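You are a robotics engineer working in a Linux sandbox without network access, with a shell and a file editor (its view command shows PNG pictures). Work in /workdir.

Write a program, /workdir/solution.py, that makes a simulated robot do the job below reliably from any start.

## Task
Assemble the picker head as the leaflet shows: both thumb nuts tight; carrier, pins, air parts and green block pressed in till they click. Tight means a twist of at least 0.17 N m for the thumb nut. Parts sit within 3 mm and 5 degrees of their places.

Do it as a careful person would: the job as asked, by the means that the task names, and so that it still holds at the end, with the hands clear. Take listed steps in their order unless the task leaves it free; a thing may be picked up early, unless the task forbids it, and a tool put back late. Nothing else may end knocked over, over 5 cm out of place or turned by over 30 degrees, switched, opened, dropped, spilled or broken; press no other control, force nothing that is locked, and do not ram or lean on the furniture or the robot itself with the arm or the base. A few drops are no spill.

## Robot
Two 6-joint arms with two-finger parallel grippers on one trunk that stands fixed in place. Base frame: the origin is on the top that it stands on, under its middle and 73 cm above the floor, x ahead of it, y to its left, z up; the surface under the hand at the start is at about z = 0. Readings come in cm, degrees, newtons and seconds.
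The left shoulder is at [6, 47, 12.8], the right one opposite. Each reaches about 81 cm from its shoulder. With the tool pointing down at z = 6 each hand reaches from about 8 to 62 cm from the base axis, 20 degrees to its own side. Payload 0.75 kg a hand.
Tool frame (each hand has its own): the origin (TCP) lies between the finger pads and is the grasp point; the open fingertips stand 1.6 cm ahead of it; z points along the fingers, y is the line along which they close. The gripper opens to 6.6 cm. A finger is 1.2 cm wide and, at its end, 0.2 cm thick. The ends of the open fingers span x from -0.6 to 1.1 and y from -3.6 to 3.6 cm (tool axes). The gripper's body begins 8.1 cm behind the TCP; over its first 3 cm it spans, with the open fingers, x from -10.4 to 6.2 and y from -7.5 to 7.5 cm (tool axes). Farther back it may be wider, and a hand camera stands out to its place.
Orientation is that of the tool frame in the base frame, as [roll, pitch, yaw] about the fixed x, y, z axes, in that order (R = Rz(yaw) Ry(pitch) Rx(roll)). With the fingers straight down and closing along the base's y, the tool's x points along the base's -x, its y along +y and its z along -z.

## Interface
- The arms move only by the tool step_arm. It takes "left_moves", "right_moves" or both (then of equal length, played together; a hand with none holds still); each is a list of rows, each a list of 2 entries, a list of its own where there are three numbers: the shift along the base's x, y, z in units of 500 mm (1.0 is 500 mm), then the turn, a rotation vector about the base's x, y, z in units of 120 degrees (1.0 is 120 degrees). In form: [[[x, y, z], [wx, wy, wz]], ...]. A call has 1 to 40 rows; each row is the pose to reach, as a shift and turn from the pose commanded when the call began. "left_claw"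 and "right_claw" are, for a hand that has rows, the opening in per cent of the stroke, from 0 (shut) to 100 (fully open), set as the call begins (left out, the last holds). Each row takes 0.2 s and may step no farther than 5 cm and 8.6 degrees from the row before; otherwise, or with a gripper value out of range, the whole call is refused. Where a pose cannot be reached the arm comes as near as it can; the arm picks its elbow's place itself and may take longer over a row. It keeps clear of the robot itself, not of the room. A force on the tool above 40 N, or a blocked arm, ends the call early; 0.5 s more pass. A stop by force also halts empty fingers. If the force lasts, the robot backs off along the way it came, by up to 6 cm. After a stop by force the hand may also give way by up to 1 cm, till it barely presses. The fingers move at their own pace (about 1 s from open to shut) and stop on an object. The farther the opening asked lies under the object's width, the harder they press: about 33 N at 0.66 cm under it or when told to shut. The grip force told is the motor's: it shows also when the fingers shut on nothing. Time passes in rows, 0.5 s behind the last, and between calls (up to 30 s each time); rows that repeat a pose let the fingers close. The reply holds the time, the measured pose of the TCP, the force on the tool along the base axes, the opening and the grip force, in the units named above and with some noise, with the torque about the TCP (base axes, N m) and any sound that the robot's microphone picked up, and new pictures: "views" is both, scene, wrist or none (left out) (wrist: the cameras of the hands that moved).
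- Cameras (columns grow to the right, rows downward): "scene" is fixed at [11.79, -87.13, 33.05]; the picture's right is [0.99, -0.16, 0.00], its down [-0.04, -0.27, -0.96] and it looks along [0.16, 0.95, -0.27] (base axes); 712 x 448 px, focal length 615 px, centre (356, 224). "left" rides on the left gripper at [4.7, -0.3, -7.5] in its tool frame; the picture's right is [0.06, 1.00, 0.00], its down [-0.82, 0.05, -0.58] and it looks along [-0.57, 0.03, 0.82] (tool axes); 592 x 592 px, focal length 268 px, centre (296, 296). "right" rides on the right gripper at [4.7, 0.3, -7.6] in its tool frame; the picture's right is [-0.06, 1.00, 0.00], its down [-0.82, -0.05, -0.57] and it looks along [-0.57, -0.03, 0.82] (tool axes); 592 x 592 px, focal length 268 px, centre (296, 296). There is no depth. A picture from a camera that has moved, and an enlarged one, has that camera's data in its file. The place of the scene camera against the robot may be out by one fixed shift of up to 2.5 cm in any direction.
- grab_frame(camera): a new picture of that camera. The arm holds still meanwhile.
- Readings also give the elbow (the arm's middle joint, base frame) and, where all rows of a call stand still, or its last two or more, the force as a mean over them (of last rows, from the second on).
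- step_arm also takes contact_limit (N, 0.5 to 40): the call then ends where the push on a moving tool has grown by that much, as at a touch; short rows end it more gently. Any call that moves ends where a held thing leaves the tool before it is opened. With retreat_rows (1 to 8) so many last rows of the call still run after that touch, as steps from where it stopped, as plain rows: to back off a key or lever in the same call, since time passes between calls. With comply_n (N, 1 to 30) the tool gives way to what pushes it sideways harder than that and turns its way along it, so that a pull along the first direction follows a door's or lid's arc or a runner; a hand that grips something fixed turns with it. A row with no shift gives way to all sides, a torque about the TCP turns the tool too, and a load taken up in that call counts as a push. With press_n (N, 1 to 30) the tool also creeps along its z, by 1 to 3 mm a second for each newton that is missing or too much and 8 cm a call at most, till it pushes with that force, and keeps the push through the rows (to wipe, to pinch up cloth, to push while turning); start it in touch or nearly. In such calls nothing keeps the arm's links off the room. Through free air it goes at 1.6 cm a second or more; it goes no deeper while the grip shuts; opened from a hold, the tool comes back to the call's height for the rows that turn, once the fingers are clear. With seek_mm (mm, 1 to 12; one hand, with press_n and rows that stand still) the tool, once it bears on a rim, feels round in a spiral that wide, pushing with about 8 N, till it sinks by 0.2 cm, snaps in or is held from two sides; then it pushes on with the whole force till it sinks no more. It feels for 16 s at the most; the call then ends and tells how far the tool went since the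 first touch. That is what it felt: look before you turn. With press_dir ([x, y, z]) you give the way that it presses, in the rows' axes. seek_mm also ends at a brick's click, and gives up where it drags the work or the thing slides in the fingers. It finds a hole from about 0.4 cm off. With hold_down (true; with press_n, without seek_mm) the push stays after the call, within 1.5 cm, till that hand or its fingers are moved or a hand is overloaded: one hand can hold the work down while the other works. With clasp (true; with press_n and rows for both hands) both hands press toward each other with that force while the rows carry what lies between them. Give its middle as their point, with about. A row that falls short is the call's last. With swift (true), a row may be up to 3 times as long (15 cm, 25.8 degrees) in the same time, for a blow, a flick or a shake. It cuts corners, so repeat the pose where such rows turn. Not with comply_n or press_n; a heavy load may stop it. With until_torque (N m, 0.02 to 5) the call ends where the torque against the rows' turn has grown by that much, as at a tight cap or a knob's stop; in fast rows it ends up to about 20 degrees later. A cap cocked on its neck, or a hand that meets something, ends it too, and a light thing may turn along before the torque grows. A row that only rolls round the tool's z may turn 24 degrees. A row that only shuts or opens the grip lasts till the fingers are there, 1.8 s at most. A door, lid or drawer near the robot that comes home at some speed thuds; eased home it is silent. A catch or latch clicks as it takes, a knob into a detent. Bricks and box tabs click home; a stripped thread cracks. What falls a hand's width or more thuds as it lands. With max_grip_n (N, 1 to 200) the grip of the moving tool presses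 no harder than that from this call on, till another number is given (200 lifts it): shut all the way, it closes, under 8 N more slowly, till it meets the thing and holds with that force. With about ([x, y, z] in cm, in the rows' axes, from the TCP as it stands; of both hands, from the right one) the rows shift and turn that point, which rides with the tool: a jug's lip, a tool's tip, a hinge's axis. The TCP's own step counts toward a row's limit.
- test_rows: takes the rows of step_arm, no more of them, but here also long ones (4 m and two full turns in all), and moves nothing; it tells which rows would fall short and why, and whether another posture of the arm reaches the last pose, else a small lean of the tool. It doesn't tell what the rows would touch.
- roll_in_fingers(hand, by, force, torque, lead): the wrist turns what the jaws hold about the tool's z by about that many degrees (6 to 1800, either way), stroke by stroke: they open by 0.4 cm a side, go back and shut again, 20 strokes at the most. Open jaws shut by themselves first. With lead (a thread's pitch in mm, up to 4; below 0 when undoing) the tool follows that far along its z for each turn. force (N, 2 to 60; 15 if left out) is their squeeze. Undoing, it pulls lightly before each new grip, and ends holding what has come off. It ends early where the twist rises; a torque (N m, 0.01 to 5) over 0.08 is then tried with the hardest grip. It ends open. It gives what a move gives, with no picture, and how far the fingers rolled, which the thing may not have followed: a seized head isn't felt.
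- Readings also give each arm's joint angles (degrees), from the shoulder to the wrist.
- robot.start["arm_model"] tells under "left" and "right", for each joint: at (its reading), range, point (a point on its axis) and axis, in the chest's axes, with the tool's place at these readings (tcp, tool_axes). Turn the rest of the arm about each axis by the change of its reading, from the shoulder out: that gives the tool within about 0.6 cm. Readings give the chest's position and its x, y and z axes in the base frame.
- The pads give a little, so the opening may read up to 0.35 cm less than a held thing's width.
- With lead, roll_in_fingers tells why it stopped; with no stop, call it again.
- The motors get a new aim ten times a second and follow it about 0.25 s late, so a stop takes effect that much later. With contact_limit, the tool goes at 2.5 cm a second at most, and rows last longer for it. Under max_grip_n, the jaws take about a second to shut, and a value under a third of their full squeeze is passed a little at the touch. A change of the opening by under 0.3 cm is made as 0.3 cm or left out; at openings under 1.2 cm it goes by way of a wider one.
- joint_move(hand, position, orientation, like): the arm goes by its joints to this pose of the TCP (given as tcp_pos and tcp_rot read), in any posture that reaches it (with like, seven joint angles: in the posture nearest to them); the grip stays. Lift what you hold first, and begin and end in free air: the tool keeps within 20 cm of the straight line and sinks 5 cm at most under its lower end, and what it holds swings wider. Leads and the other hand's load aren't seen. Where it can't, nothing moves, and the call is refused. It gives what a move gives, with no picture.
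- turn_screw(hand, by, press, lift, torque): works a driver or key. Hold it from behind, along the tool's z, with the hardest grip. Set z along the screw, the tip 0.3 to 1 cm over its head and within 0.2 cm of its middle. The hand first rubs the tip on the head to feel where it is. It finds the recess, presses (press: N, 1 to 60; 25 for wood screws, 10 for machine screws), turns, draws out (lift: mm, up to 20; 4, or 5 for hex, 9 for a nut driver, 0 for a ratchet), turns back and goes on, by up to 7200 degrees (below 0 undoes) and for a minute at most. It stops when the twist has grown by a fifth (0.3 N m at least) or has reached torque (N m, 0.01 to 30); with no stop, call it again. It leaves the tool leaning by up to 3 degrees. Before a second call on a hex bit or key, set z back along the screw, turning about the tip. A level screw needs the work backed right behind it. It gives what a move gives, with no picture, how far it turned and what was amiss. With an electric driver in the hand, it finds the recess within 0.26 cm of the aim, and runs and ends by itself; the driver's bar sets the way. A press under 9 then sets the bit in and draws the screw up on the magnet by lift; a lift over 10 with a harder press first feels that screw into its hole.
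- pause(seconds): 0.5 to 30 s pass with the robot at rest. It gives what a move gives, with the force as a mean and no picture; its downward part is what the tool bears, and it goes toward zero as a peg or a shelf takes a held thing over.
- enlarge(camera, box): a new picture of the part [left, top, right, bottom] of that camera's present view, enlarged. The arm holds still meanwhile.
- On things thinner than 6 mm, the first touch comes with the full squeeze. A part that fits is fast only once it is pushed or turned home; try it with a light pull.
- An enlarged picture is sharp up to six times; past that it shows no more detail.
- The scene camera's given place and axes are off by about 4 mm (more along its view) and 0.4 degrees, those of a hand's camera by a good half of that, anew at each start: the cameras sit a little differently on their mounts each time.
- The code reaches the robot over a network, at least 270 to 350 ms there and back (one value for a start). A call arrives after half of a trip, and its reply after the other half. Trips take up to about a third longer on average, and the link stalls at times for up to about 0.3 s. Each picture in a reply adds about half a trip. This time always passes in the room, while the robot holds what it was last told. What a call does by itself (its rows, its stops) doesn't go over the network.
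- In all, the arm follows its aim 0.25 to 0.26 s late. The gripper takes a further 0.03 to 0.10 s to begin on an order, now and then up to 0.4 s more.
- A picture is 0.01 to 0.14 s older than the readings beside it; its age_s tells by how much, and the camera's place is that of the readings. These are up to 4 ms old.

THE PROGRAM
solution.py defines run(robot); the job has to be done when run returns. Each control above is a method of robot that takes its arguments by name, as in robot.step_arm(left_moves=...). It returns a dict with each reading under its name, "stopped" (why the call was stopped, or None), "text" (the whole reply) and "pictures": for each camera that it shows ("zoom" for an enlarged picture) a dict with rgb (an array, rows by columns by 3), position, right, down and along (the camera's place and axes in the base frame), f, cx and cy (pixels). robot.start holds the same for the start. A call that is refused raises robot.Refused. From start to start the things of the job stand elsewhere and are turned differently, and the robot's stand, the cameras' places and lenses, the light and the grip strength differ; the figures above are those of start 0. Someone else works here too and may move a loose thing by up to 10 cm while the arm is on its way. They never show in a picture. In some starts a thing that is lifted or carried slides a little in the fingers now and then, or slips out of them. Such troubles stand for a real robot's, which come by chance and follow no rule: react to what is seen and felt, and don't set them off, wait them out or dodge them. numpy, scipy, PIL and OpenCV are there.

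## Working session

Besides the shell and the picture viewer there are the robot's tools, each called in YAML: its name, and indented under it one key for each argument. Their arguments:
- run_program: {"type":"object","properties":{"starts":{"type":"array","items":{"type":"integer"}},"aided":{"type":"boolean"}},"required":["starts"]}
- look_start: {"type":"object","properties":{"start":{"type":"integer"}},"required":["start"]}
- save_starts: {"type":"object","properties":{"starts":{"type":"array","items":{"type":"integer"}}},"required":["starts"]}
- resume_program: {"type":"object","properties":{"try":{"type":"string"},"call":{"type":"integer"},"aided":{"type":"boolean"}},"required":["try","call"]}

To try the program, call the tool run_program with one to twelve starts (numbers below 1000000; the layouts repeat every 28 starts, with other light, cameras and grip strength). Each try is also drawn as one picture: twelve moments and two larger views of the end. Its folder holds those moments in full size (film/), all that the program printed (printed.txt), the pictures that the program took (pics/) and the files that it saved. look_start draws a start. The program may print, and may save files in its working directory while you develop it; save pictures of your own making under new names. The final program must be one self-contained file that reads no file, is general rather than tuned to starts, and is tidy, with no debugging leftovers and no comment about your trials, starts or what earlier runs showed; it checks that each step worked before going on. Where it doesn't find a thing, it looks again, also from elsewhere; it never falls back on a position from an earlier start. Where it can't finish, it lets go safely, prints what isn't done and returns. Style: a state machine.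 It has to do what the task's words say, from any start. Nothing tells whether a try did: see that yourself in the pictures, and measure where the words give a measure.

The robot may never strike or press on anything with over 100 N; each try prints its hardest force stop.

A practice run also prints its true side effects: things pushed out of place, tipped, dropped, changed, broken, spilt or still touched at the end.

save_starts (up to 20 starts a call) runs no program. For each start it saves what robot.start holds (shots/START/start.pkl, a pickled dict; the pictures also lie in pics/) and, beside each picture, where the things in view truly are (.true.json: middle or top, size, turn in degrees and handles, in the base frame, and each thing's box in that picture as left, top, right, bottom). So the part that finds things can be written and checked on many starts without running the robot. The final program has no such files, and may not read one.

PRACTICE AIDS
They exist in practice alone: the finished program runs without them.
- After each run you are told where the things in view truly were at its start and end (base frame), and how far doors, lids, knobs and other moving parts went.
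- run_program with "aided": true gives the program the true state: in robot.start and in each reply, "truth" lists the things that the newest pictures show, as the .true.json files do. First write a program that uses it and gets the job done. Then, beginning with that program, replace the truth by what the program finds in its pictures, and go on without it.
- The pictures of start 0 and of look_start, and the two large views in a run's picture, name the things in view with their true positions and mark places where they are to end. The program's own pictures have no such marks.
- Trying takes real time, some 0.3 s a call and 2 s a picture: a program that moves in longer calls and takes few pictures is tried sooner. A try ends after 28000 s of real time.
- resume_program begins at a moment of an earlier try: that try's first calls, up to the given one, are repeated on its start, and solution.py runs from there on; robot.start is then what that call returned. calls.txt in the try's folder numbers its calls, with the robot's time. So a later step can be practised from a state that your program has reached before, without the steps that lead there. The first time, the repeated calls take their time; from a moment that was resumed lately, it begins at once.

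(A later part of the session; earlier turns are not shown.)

View /workdir/pics/a.png

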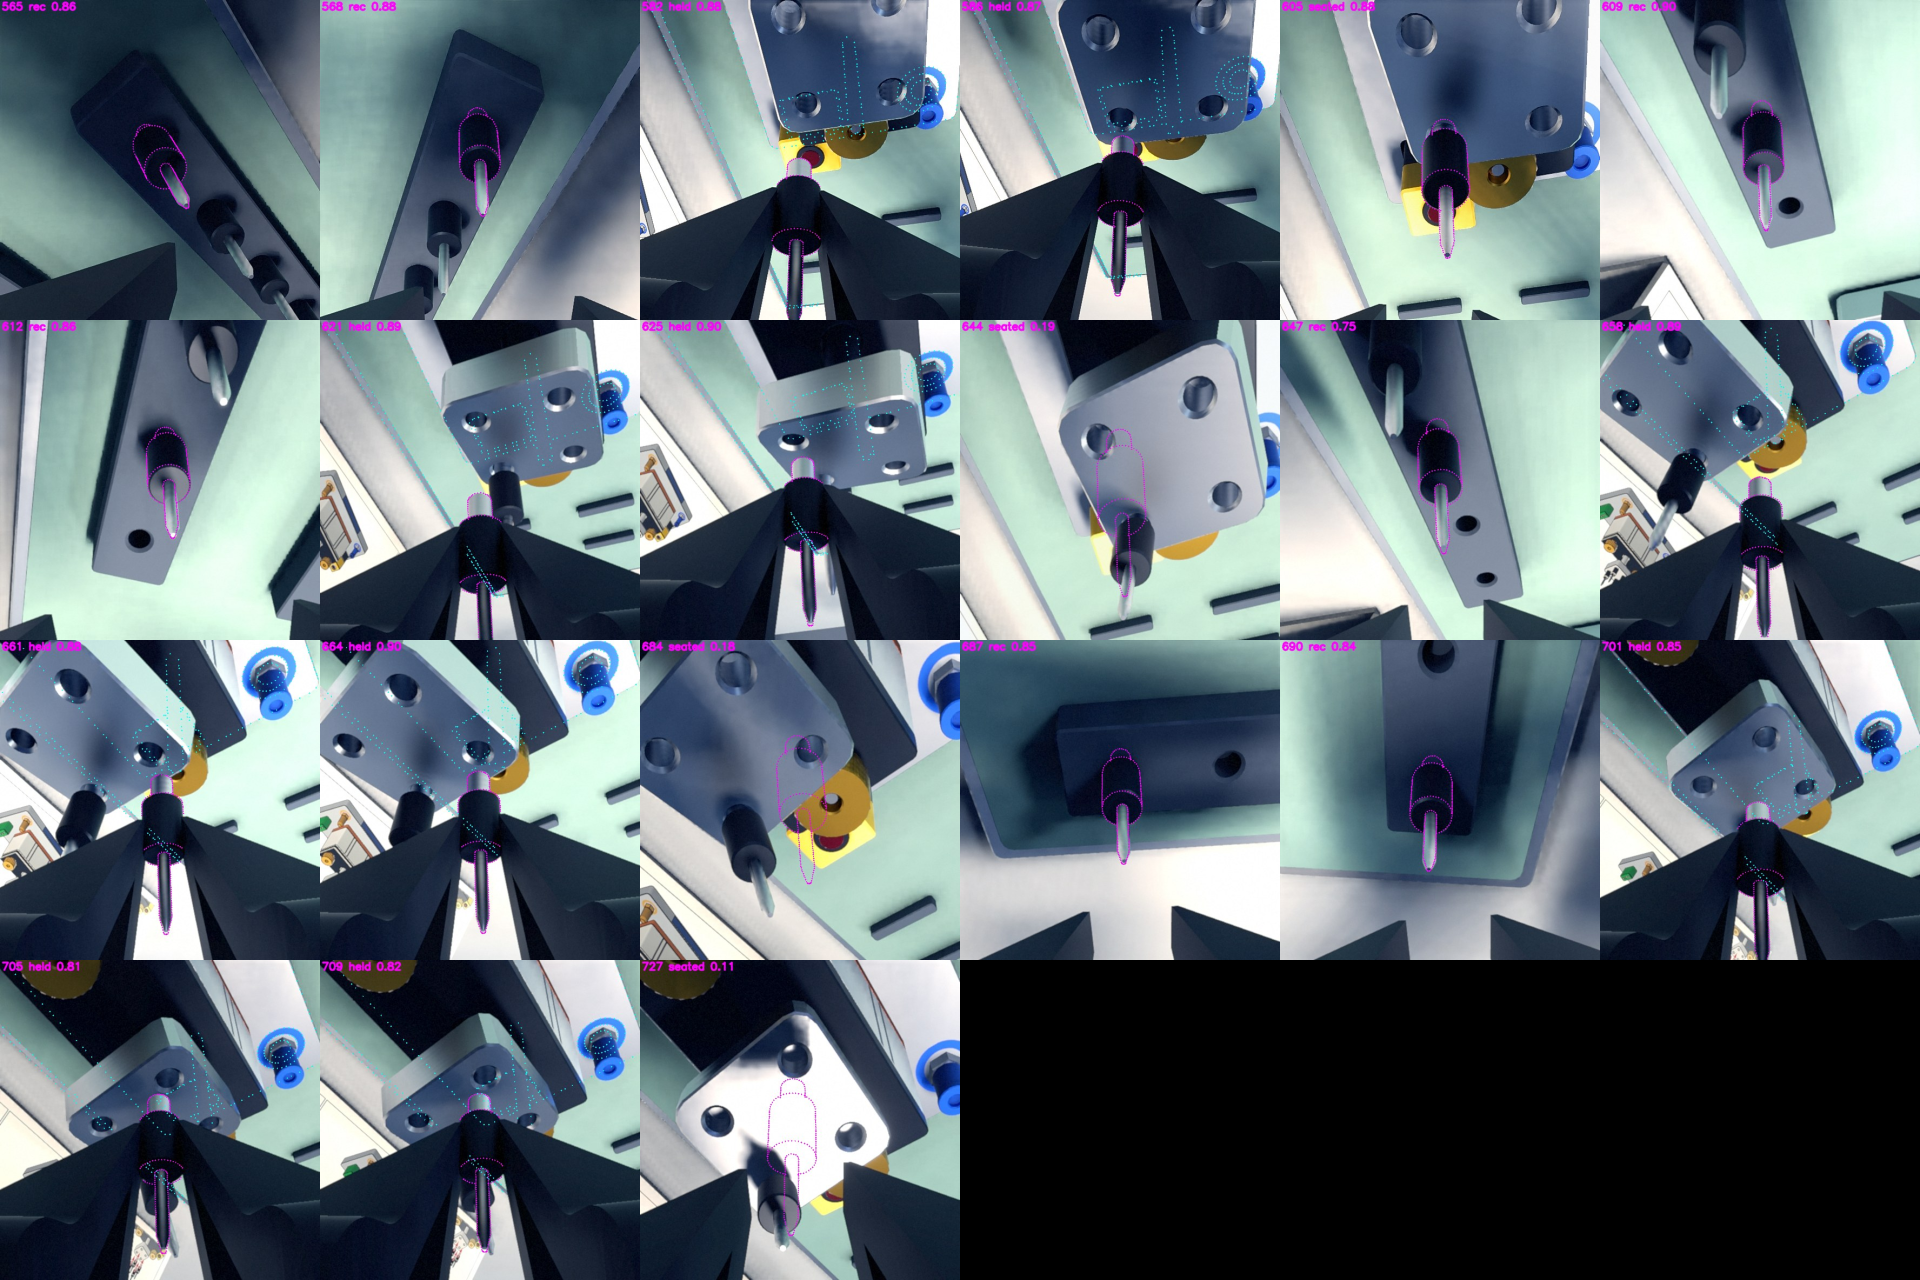

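```bash
cd /workdir; ls; ls src dev; wc -l src/*.py; cat src/a_geometry.py src/b_vision.py
```

```text
dev
pics
runs
shots
solution.py
src
start0
t.py
dev:
_cfg.py
ba.py
base0.py
benchP.pkl
benchP2.pkl
benchP3.pkl
build.py
dbg.py
ed.py
fing.py
fr1.py
fr2.py
fr3.py
fr4.py
fr5.py
fr6.py
fr7.py
geo1.py
geo2.py
geo3.py
geo4.py
go.sh
kin.pkl
kin1.py
kin2.py
kin3.py
leaf.py
leaf2.py
leaf3.py
lg.sh
mont.py
parts0.py
parts1.py
partviews.pkl
plot.py
recs.py
rect.py
sheet.py
tools.py
v011.pkl
x1.py
x2.py
x3.py
x4.py
x5.py
x6.py
x7.py

src:
a_geometry.py
b_vision.py
c_models.py
d_arm.py
e_world.py
f_find.py
g_plan.py
h_job.py
  259 src/a_geometry.py
  266 src/b_vision.py
  181 src/c_models.py
  279 src/d_arm.py
  195 src/e_world.py
  121 src/f_find.py
  266 src/g_plan.py
  324 src/h_job.py
 1891 total
import functools
import math

import cv2
import numpy as np
from scipy.linalg import block_diag
from scipy.spatial import ConvexHull
from scipy.spatial.transform import Rotation

EX, EY, EZ = np.eye(3)


# ----------------------------------------------------------------------------
# Geometry. Lengths are in cm and poses are 4 x 4 matrices.
# ----------------------------------------------------------------------------

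def unit(v):
    v = np.asarray(v, float)
    return v / np.maximum(np.linalg.norm(v, axis=-1, keepdims=True), 1e-12)


def norm(v):
    return float(np.linalg.norm(v))


def cross(a, b):
    return np.array([a[1] * b[2] - a[2] * b[1], a[2] * b[0] - a[0] * b[2], a[0] * b[1] - a[1] * b[0]])


def skew(v):
    return np.array([[0, -v[2], v[1]], [v[2], 0, -v[0]], [-v[1], v[0], 0]])


def rot(w):
    """Rotation matrix of a rotation vector in radians."""
    angle = norm(w)
    if angle < 1e-12:
        return np.eye(3)
    k = skew(np.asarray(w) / angle)
    return np.eye(3) + math.sin(angle) * k + (1 - math.cos(angle)) * k @ k


def rotvec(r):
    return Rotation.from_matrix(r[:3, :3]).as_rotvec()


def turn(axis, degrees):
    return rot(np.asarray(axis, float) * math.radians(degrees))


def angle_between(a, b):
    return math.degrees(math.acos(np.clip(unit(a) @ unit(b), -1, 1)))


def swing(a, b):
    """The shortest rotation that takes direction a to direction b."""
    axis = cross(a, b)
    if norm(axis) < 1e-9:
        axis = cross(a, EX if abs(a[0]) < 0.9 else EY)
    return turn(unit(axis), angle_between(a, b))


def pose(p=(0, 0, 0), r=None):
    t = np.eye(4)
    t[:3, 3] = p
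    if r is not None:
        t[:3, :3] = r
    return t


def inv(t):
    return pose(-t[:3, :3].T @ t[:3, 3], t[:3, :3].T)


def apply(t, points):
    return np.asarray(points, float) @ t[:3, :3].T + t[:3, 3]


def shifted(t, shift):
    return pose(t[:3, 3] + shift, t[:3, :3])


def twisted(t, twist, centre):
    """Pose t after a shift twist[:3] and a turn twist[3:] about centre."""
    r = rot(twist[3:])
    return pose(centre + twist[:3] + r @ (t[:3, 3] - centre), r @ t[:3, :3])


def twist_between(a, b):
    """The twist about a's origin that takes pose a to pose b."""
    return np.r_[b[:3, 3] - a[:3, 3], rotvec(b[:3, :3] @ a[:3, :3].T)]


def blend(a, b, share):
    return twisted(a, twist_between(a, b) * share, a[:3, 3])


def heading_of(t):
    return math.degrees(math.atan2(t[1, 0], t[0, 0]))


def spread(cm, degrees):
    """Covariance of a twist from its standard deviations."""
    return np.diag(np.r_[np.ones(3) * cm, np.radians(np.ones(3) * degrees)] ** 2)


def circle(radius, sides=32):
    a = np.arange(sides) * 2 * np.pi / sides
    return radius * np.c_[np.cos(a), np.sin(a)]


def oblong(sx, sy, corner):
    """Outline of a rectangle with rounded corners."""
    points = []
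    for k, (u, v) in enumerate(((1, 1), (-1, 1), (-1, -1), (1, -1))):
        for a in np.radians(90 * k + np.linspace(0, 90, 5)):
            points.append((u * (sx / 2 - corner) + corner * np.cos(a), v * (sy / 2 - corner) + corner * np.sin(a)))
    return np.array(points)


class Solid:
    """A convex body, as the planes that bound it."""

    def __init__(self, normals, offsets, corners):
        self.normals, self.offsets, self.corners = normals, offsets, corners
        self.bounds = np.array([corners.min(0), corners.max(0)])
        self.centre = self.bounds.mean(0)
        self.radius = np.linalg.norm(corners - self.centre, axis=1).max()

    @staticmethod
    def around(corners):
        corners = np.asarray(corners, float)
        planes = np.unique(ConvexHull(corners).equations.round(5), axis=0)
        return Solid(planes[:, :3], -planes[:, 3], corners)

    @staticmethod
    def box(x, y, z):
        return Solid.around([(a, b, c) for a in x for b in y for c in z])

    def moved(self, t):
        normals = self.normals @ t[:3, :3].T
        return Solid(normals, self.offsets + normals @ t[:3, 3], apply(t, self.corners))

    def gap(self, points):
        """How far each point is outside (never more than the true distance)."""
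        return (points @ self.normals.T - self.offsets).max(-1)

    def hides(self, points, eye, margin):
        """Which points cannot be seen from eye, were the body grown by margin."""
        hidden = np.zeros(len(points), bool)
        ray, to_centre = points - eye, self.centre - eye
        share = np.clip(ray @ to_centre / (ray * ray).sum(1), 0, 1)
        near = np.linalg.norm(ray * share[:, None] - to_centre, axis=1) < self.radius + 2 * max(margin, 0)
        if near.any():
            a = points[near] @ self.normals.T - self.offsets - margin
            b = self.normals @ eye - self.offsets - margin
            t = a / np.where(np.abs(a - b) < 1e-9, 1e-9, a - b)
            enter, leave = np.where(a > 0, t, 0).max(1), np.where(b > 0, t, 1).min(1)
            hidden[near] = (enter < leave) & ~((a > 0) & (b > 0)).any(1)
        return hidden


class Shape:
    """A rigid thing as cameras see it: points on its edges, coloured points on its faces, convex solids.

    A row of edges holds: place, direction, the normals of both faces, crease, weight, depth below the surface
    and colour class. A row of skin holds: place, normal and colour class.
    """

    def __init__(self, step):
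        self.step = step
        self.edges = np.zeros((0, 16))
        self.skin = np.zeros((0, 7))
        self.solids = []

    def line(self, a, b, n1, n2, crease=1, weight=1.0, sunk=0.0, colour=-1):
        """An edge between faces with normals n1 and n2; one that is no crease shows only as an outline."""
        count = self.pieces(norm(b - a))
        points = a + np.outer((np.arange(count) + 0.5) / count, b - a)
        weight *= min(1.0, norm(b - a) / count / self.step)
        rest = np.tile(np.r_[unit(b - a), n1, n2, crease, weight, sunk, colour], (count, 1))
        self.edges = np.vstack([self.edges, np.c_[points, rest]])

    def pieces(self, length):
        return max(1, round(length / self.step))

    def mark(self, outline, z, at=(0, 0), up=1, weight=1.0):
        """An outline drawn on a level face that looks up or (up=-1) down."""
        points = np.c_[outline + at, np.full(len(outline), z)]
        for a, b in zip(points, np.roll(points, -1, 0)):
            self.line(a, b, up * EZ, up * EZ, 1, weight)
        return self

    def hole(self, outline, mouth, z, chamfer, at=(0, 0), up=1, weight=1.0):
        """A hole in a level face, with a chamfer from the outline mouth down to its own outline."""
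        self.mark(mouth, z, at, up, 0.5 * weight)
        points = np.c_[outline + at, np.full(len(outline), z - up * chamfer)]
        for a, b in zip(points, np.roll(points, -1, 0)):
            wall = cross(EZ, unit(b - a))
            self.line(a, b, unit(wall + up * EZ), wall, 1, 0.5 * weight, up * chamfer)
        return self

    def bore(self, radius, z, chamfer, **options):
        return self.hole(circle(radius, 24), circle(radius + chamfer, 24), z, chamfer, **options)

    def paint(self, points, normal, colour):
        points = np.atleast_2d(points)
        normals = np.broadcast_to(normal, points.shape)
        self.skin = np.vstack([self.skin, np.c_[points, normals, np.full(len(points), colour)]])
        return self

    def cap(self, outline, z, shares, colour, up=1):
        """Colours a level face, at the given shares of its outline."""
        for share in shares:
            self.paint(np.c_[outline * share, np.full(len(outline), z)], up * EZ, colour)
        return self

    def loft(self, rings, at=(0, 0), colour=-1, creases=None, weight=1.0):
        """A convex body through outlines at rising heights; creases lists the rings that show as edges."""
        v = np.array([np.c_[outline + at, np.full(len(outline), z)] for z, outline in rings])
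        ahead = np.roll(v, -1, 1)
        normals = unit(np.cross(ahead[:-1] - v[:-1], v[1:] - v[:-1]))
        sides = v.shape[1]
        for i in range(len(v)):
            for j in range(sides):
                below = normals[i - 1, j] if i else -EZ
                above = normals[i, j] if i < len(normals) else EZ
                self.line(v[i, j], ahead[i, j], below, above, creases is None or i in creases, weight, 0, colour)
                if i < len(normals):
                    sharp = normals[i, j - 1] @ above < 0.8
                    self.line(v[i, j], v[i + 1, j], normals[i, j - 1], above, sharp, weight, 0, colour)
                    if colour >= 0 and v[i + 1, j, 2] - v[i, j, 2] > 0.3:
                        self._paint_side(v[i, j], ahead[i, j], v[i + 1, j] - v[i, j], above, colour)
        self.solids.append(Solid.around(v[:, ::2 if sides > 24 else 1].reshape(-1, 3)))
        return self

    def _paint_side(self, a, b, rise, normal, colour):
        spacing = 4 * self.step
        across, up = max(1, int(norm(b - a) / spacing)), max(1, int(norm(rise) / spacing))
        self.paint([a + (b - a) * (i + 0.5) / across + rise * (k + 0.5) / up
                    for i in range(across) for k in range(up)], normal, colour)

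    def lathe(self, profile, at=(0, 0), sides=32, **options):
        return self.loft([(z, circle(r, sides)) for z, r in profile], at, **options)

    def block(self, sx, sy, z0, z1, corner, chamfers=(0, 0), at=(0, 0), **options):
        """A box with rounded upright edges, chamfered below and above."""
        low, high = chamfers
        rings = ([(z0, low)] if low else []) + [(z0 + low, 0), (z1 - high, 0)] + ([(z1, high)] if high else [])
        outlines = [(z, oblong(sx - 2 * cut, sy - 2 * cut, max(corner - cut, 0.04))) for z, cut in rings]
        return self.loft(outlines, at, **options)

    def centred(self):
        """Moves the origin from the foot up to half the height."""
        half = max(s.corners[:, 2].max() for s in self.solids) / 2
        self.edges[:, 2] -= half
        self.skin[:, 2] -= half
        self.solids = [s.moved(pose((0, 0, -half))) for s in self.solids]
        return self

# ----------------------------------------------------------------------------
# Vision: shapes are fitted to the edges in pictures.
# ----------------------------------------------------------------------------

BLUE, GREEN, RED, WARM, DARK, GREY = range(6)


def ramp(x, low, high):
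    return np.clip((x - low) / (high - low), 0, 1)


def colour_shares(rgb):
    """How much each pixel is of each colour class, from 0 to 1."""
    r, g, b = np.moveaxis(np.log(rgb + 12), -1, 0)
    blue = ramp(b - r, 0.7, 1.1) * ramp(b - g, 0.35, 0.6)
    green = ramp(g - r, 0.4, 0.75) * ramp(g - b, 0.15, 0.35)
    red = ramp(r - g, 0.45, 0.8) * ramp(r - g - (g - b), 0.2, 0.5)
    warm = ramp(g - b, 0.17, 0.42) * ramp(r - g, -0.15, 0) * (1 - red)
    dark = ramp(rgb.max(-1), 110, 60)
    grey = ramp(2 * g - r - b, 0.25, 0.1) * (1 - np.maximum(np.maximum(blue, red), warm))
    return np.stack([blue, green, red, warm, dark, grey]).astype(np.float32)


class View:
    """A picture, the pose of its camera, and the solids (in the camera's frame) that ride in front of it."""

    def __init__(self, picture, t, blinds=()):
        self.rgb = np.ascontiguousarray(picture["rgb"][..., :3])
        self.f, self.centre = picture["f"], np.array([picture["cx"], picture["cy"]]) - 0.5
        self.size = np.array(self.rgb.shape[1::-1])
        self.pose = t
        self.blinds = list(blinds)
        self.smooth = cv2.GaussianBlur(self.rgb.astype(np.float32), (0, 0), 0.7)
        self._maps = {}

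    @staticmethod
    def given_pose(picture):
        axes = np.array([picture["right"], picture["down"], picture["along"]], float).T
        return pose(picture["position"], Rotation.from_matrix(axes).as_matrix())

    def project(self, points):
        local = apply(inv(self.pose), points)
        return local[..., :2] / np.maximum(local[..., 2:], 0.5) * self.f + self.centre

    def rays(self, pixels):
        flat = (np.asarray(pixels, float) - self.centre) / self.f
        return unit(np.concatenate([flat, np.ones_like(flat[..., :1])], -1) @ self.pose[:3, :3].T)

    def on_level(self, pixels, z):
        rays, eye = self.rays(pixels), self.pose[:3, 3]
        return eye + rays * (z - eye[2]) / np.minimum(rays[..., 2:], -1e-3)

    def shows(self, points, blockers=(), border=3):
        """Which points lie in the picture with nothing known in front of them."""
        local = apply(inv(self.pose), points)
        pixels = self.project(points)
        seen = (local[:, 2] > 2) & ((pixels > border) & (pixels < self.size - 1 - border)).all(1)
        for solid in self.blinds:
            seen[seen] = ~solid.hides(local[seen], np.zeros(3), 0.06)
        for solid in blockers:
            seen[seen] = ~solid.hides(points[seen], self.pose[:3, 3], 0.05)
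        return seen

    def sample(self, pixels):
        pixels = np.asarray(pixels, np.float32)
        grid = pixels.reshape(len(pixels), -1, 2)
        values = cv2.remap(self.smooth, grid, None, cv2.INTER_LINEAR, borderMode=cv2.BORDER_REPLICATE)
        return values.reshape(pixels.shape[:-1] + (3,))

    def maps(self, shrink):
        """Of the shrunken picture: nearness to a sharp edge in each of eight directions, then the colour shares."""
        if shrink not in self._maps:
            small = cv2.resize(self.smooth, None, fx=1 / shrink, fy=1 / shrink, interpolation=cv2.INTER_AREA)
            level = cv2.GaussianBlur(small.mean(2), (0, 0), 1.5) + 25
            sharp = small - cv2.GaussianBlur(small, (0, 0), 2.0)
            gx, gy = cv2.Sobel(sharp, -1, 1, 0) / 8, cv2.Sobel(sharp, -1, 0, 1) / 8
            xx, xy, yy = [cv2.GaussianBlur(m.mean(2), (0, 0), 0.6) for m in (gx * gx, gx * gy, gy * gy)]
            power = np.hypot(xx - yy, 2 * xy) / level ** 2
            strength, heading = power / (power + 0.018 ** 2), np.arctan2(2 * xy, xx - yy)
            maps = []
            for k in range(8):
                response = strength * np.maximum(np.cos(heading - k * np.pi / 4), 0) ** 3
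                maps.append(cv2.GaussianBlur(cv2.dilate(response, np.ones((2, 2))), (0, 0), 0.9))
            self._maps[shrink] = np.uint8(255 * np.concatenate([maps, colour_shares(small)]))
        return self._maps[shrink]


def outline_of(shape, t, view, blockers=(), most=400):
    """The shape's visible edge points at pose t: places, pixels, normals in the picture, weights, hues.

    A row of hues holds the colour class beside the edge and whether the edge is on the silhouette.
    """
    eye = apply(inv(t), view.pose[:3, 3])
    edges = shape.edges
    sight = eye - edges[:, :3]
    front1, front2 = (sight * edges[:, 6:9]).sum(1) > 0, (sight * edges[:, 9:12]).sum(1) > 0
    edges = np.c_[edges, front1 != front2][(front1 != front2) | (front1 & (edges[:, 12] > 0))]
    pixels = view.project(apply(t, edges[:, :3]))
    edges = edges[((pixels > 0) & (pixels < view.size)).all(1)]
    if len(edges) > 1.5 * most:
        total = np.cumsum(edges[:, 13])
        edges = edges[np.unique(np.searchsorted(total, (np.arange(1.5 * most) + 0.5) * total[-1] / (1.5 * most + 1)))]
        edges[:, 13] = 1
    edges = edges[view.shows(apply(t, edges[:, :3]), blockers)]
    for solid in shape.solids:
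        edges = edges[~solid.hides(edges[:, :3] + np.outer(edges[:, 14], EZ), eye, -0.03)]
    points = apply(t, edges[:, :3])
    pixels = view.project(points)
    along = view.project(points + 0.01 * edges[:, 3:6] @ t[:3, :3].T) - pixels
    full = 0.01 * view.f / np.linalg.norm(points - view.pose[:3, 3], axis=1)
    weights = edges[:, 13] * np.minimum(np.linalg.norm(along, axis=1) / full, 1)
    return points, pixels, unit(along)[:, ::-1] * (1, -1), weights, edges[:, 15:].astype(int)


def edge_marks(view, pixels, normals, hues, reach, count=4):
    """Offsets and strengths (0 to 1) of the sharpest edges across each of the given points."""
    offsets = np.arange(-reach - 3, reach + 4)
    across = pixels[:, None] + normals[:, None] * offsets[:, None]
    along = (normals[:, ::-1] * (1, -1))[:, None]
    strip = sum(view.sample(across + k * along) for k in (-1.5, 0, 1.5)) / 3
    slope = np.linalg.norm(strip[:, 2:] - strip[:, :-2], axis=2) / 2
    level = strip[:, 3:-3].mean(2) + 25
    before, here, after = slope[:, 1:-3], slope[:, 2:-2], slope[:, 3:-1]
    wide = cv2.blur(slope, (13, 1))[:, 2:-2]
    contrast = np.maximum(here - 0.6 * wide, 0) / level
    strength = contrast ** 2 / (contrast ** 2 + 0.03 ** 2) * ((here >= before) & (here > after))
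    hued = (hues[:, 0] >= 0) & (hues[:, 0] < DARK)
    if hued.any():
        share = colour_shares(strip[hued])[hues[hued, 0], np.arange(hued.sum())]
        more, less = np.maximum(share[:, :-6], share[:, 6:]), np.minimum(share[:, :-6], share[:, 6:])
        fitting = ramp(more - 0.5 * less * hues[hued, 1:], 0, 0.8)
        strength[hued] *= 1 - 0.8 * share.max(1, keepdims=True) * (1 - fitting)
    places = offsets[3:-3] + 0.5 * (before - after) / np.minimum(before - 2 * here + after, -1e-6)
    best = np.argsort(-strength, 1)[:, :count]
    return np.take_along_axis(places, best, 1), np.take_along_axis(strength, best, 1)


class Fit:
    """A fitted pose, its information matrix, and the share of the outline that met an edge."""

    def __init__(self, t, information, score, count):
        self.pose, self.information, self.score, self.count = t, information, score, count


def fit_shape(shape, t, views, covariance, blockers=(), blur=(4.0, 2.0, 1.2), prior=None, centre=None, most=400):
    """Fits the pose to the views' edges. blur: the slack (pixels) of each round; covariance: of the prior pose."""
    prior = t if prior is None else prior
    centre = prior[:3, 3] if centre is None else centre
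    stiffness = np.linalg.inv(covariance)
    information, score, count = np.zeros((6, 6)), 0.0, 0.0
    for slack in blur:
        rows = []
        for view in views:
            points, pixels, normals, weights, hues = outline_of(shape, t, view, blockers, most)
            if len(points) < 4:
                continue
            local = apply(inv(view.pose), points)
            gradient = np.c_[normals, -(normals * local[:, :2]).sum(1) / local[:, 2]] * view.f / local[:, 2:]
            gradient = gradient @ view.pose[:3, :3].T
            rows.append((np.c_[gradient, np.cross(points - centre, gradient)], weights,
                         *edge_marks(view, pixels, normals, hues, int(2.5 * slack + 2))))
        if not rows:
            return Fit(t, np.zeros((6, 6)), 0.0, 0.0)
        jacobian, weights, places, strengths = (np.concatenate(r) for r in zip(*rows))
        change = t @ inv(prior)
        drift = np.r_[apply(change, centre) - centre, rotvec(change)]
        step, count = np.zeros(6), weights.sum()
        trust = min(1.0, 60 / count)
        for width in slack * np.array([1.0, 1.0, 0.85, 0.85, 0.7, 0.7]):
            misses = places - (jacobian @ step)[:, None]
            likely = strengths * np.exp(-0.5 * (misses / width) ** 2)
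            likely /= likely.sum(1, keepdims=True) + 0.15
            pull = weights * trust / width ** 2
            information = jacobian.T @ (jacobian * (pull * likely.sum(1))[:, None])
            step += np.linalg.solve(information + stiffness,
                                    jacobian.T @ (pull * (likely * misses).sum(1)) - stiffness @ (drift + step))
        misses = places - (jacobian @ step)[:, None]
        score = weights @ (strengths * np.exp(-0.5 * (misses / max(slack, 1.5)) ** 2)).max(1) / count
        t = twisted(t, step, centre)
    return Fit(t, information, score, count)


def skin_of(shape, t, view, blockers=(), most=150):
    """The pixels and colour classes of the shape's visible coloured points."""
    eye = apply(inv(t), view.pose[:3, 3])
    skin = shape.skin[(unit(eye - shape.skin[:, :3]) * shape.skin[:, 3:6]).sum(1) > 0.3]
    skin = skin[::len(skin) // most + 1]
    skin = skin[view.shows(apply(t, skin[:, :3]), blockers)]
    for solid in shape.solids:
        skin = skin[~solid.hides(skin[:, :3], eye, -0.06)]
    return view.project(apply(t, skin[:, :3])), skin[:, 6].astype(int)


def silhouette(shape, t, view):
    mask = np.zeros(view.size[::-1], np.uint8)
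    for solid in shape.solids:
        corners = np.clip(view.project(apply(t, solid.corners)), -5000, 5000)
        cv2.fillConvexPoly(mask, cv2.convexHull(np.int32(corners * 8)), 1, shift=3)
    return mask


def colour_match(shape, t, views, hue, blockers=()):
    """The share of the shape that has its own colours, and the share of its surroundings that has its hue."""
    inside, outside = [], []
    for view in views:
        pixels, colours = skin_of(shape, t, view, blockers)
        if len(pixels) < 4:
            continue
        inside.append(colour_shares(view.sample(pixels))[colours, np.arange(len(colours))].mean())
        if hue < DARK:
            gap = cv2.distanceTransform(1 - silhouette(shape, t, view), cv2.DIST_L2, 3)
            per_cm = view.f / norm(t[:3, 3] - view.pose[:3, 3])
            rim = np.argwhere((gap > 1.5 + 0.05 * per_cm) & (gap < 2.5 + 0.3 * per_cm))[:, ::-1]
            if len(rim):
                outside.append(colour_shares(view.sample(rim[::len(rim) // 400 + 1]))[hue].mean())
    return float(np.mean(inside or [0])), float(np.mean(outside or [0]))


def slide_scores(shape, t, view, reach, shrink, colour_weight=0.0, blockers=(), most=90):
    """How well the shape matches when slid by up to reach shrunken pixels each way, from 0 to 1."""
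    _, pixels, normals, weights, _ = outline_of(shape, t, view, blockers, most)
    layers = np.rint(np.arctan2(normals[:, 1], normals[:, 0]) * 8 / np.pi).astype(int) % 8
    weights = (1 - colour_weight) * weights / (weights.sum() + 3)
    if colour_weight:
        spots, colours = skin_of(shape, t, view, blockers, 40)
        pixels, layers = np.r_[pixels, spots], np.r_[layers, 8 + colours]
        weights = np.r_[weights, np.full(len(spots), colour_weight / (len(spots) + 1))]
    side = 2 * reach + 1
    if not len(pixels):
        return np.zeros((side, side), np.float32)
    maps = view.maps(shrink)
    cells = np.rint((pixels + 0.5) / shrink - 0.5).astype(int) - reach
    low, high = cells.min(0), cells.max(0) + side
    window = np.full((len(maps), *(high - low)[::-1]), 30, np.uint8)
    a, b = np.maximum(low, 0), np.minimum(high, maps.shape[:0:-1])
    window[:, a[1] - low[1]:b[1] - low[1], a[0] - low[0]:b[0] - low[0]] = maps[:, a[1]:b[1], a[0]:b[0]]
    patches = np.lib.stride_tricks.sliding_window_view(window, (side, side), (1, 2))
    u, v = (cells - low).T
    return np.einsum("i,ijk->jk", np.float32(weights / 255), patches[layers, v, u])


def best_slide(scores, shrink, slack):
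    """The best score and its slide in pixels; slides of slack pixels lose a tenth."""
    steps = (np.arange(len(scores)) - len(scores) // 2) * shrink
    scores = scores * (1 - 0.1 * (steps[:, None] ** 2 + steps ** 2) / slack ** 2)
    v, u = np.unravel_index(scores.argmax(), scores.shape)
    return float(scores[v, u]), np.array([steps[u], steps[v]], float)


def match_on_level(shape, t, views, radius, colour_weight, blockers=(), grain=0.13):
    """The best score and pose of the shape when shifted level by up to radius along x and y."""
    steps = np.arange(-radius, radius + 0.01, grain)
    shifts = np.stack([*np.meshgrid(steps, steps), np.zeros((len(steps),) * 2)], -1)
    total = np.zeros(shifts.shape[:2], np.float32)
    for view in views:
        middle = view.project(t[:3, 3])
        slides = view.project(t[:3, 3] + shifts) - middle
        per_cm = view.f / max(apply(inv(view.pose), t[:3, 3])[2], 3)
        shrink = min((1, 2, 3, 4, 6, 8), key=lambda s: abs(math.log(s / (0.8 * grain * per_cm))))
        reach = min(int(np.abs(slides).max() / shrink) + 1, 120)
        scores = slide_scores(shape, t, view, reach, shrink, colour_weight, blockers)
        scores = cv2.remap(scores, np.float32(slides / shrink + reach), None, cv2.INTER_LINEAR)
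        total += 0.5 * (scores + cv2.dilate(scores, np.ones((5, 5))))
    best = np.unravel_index(total.argmax(), total.shape)
    return float(total[best]) / len(views), shifted(t, shifts[best])
```

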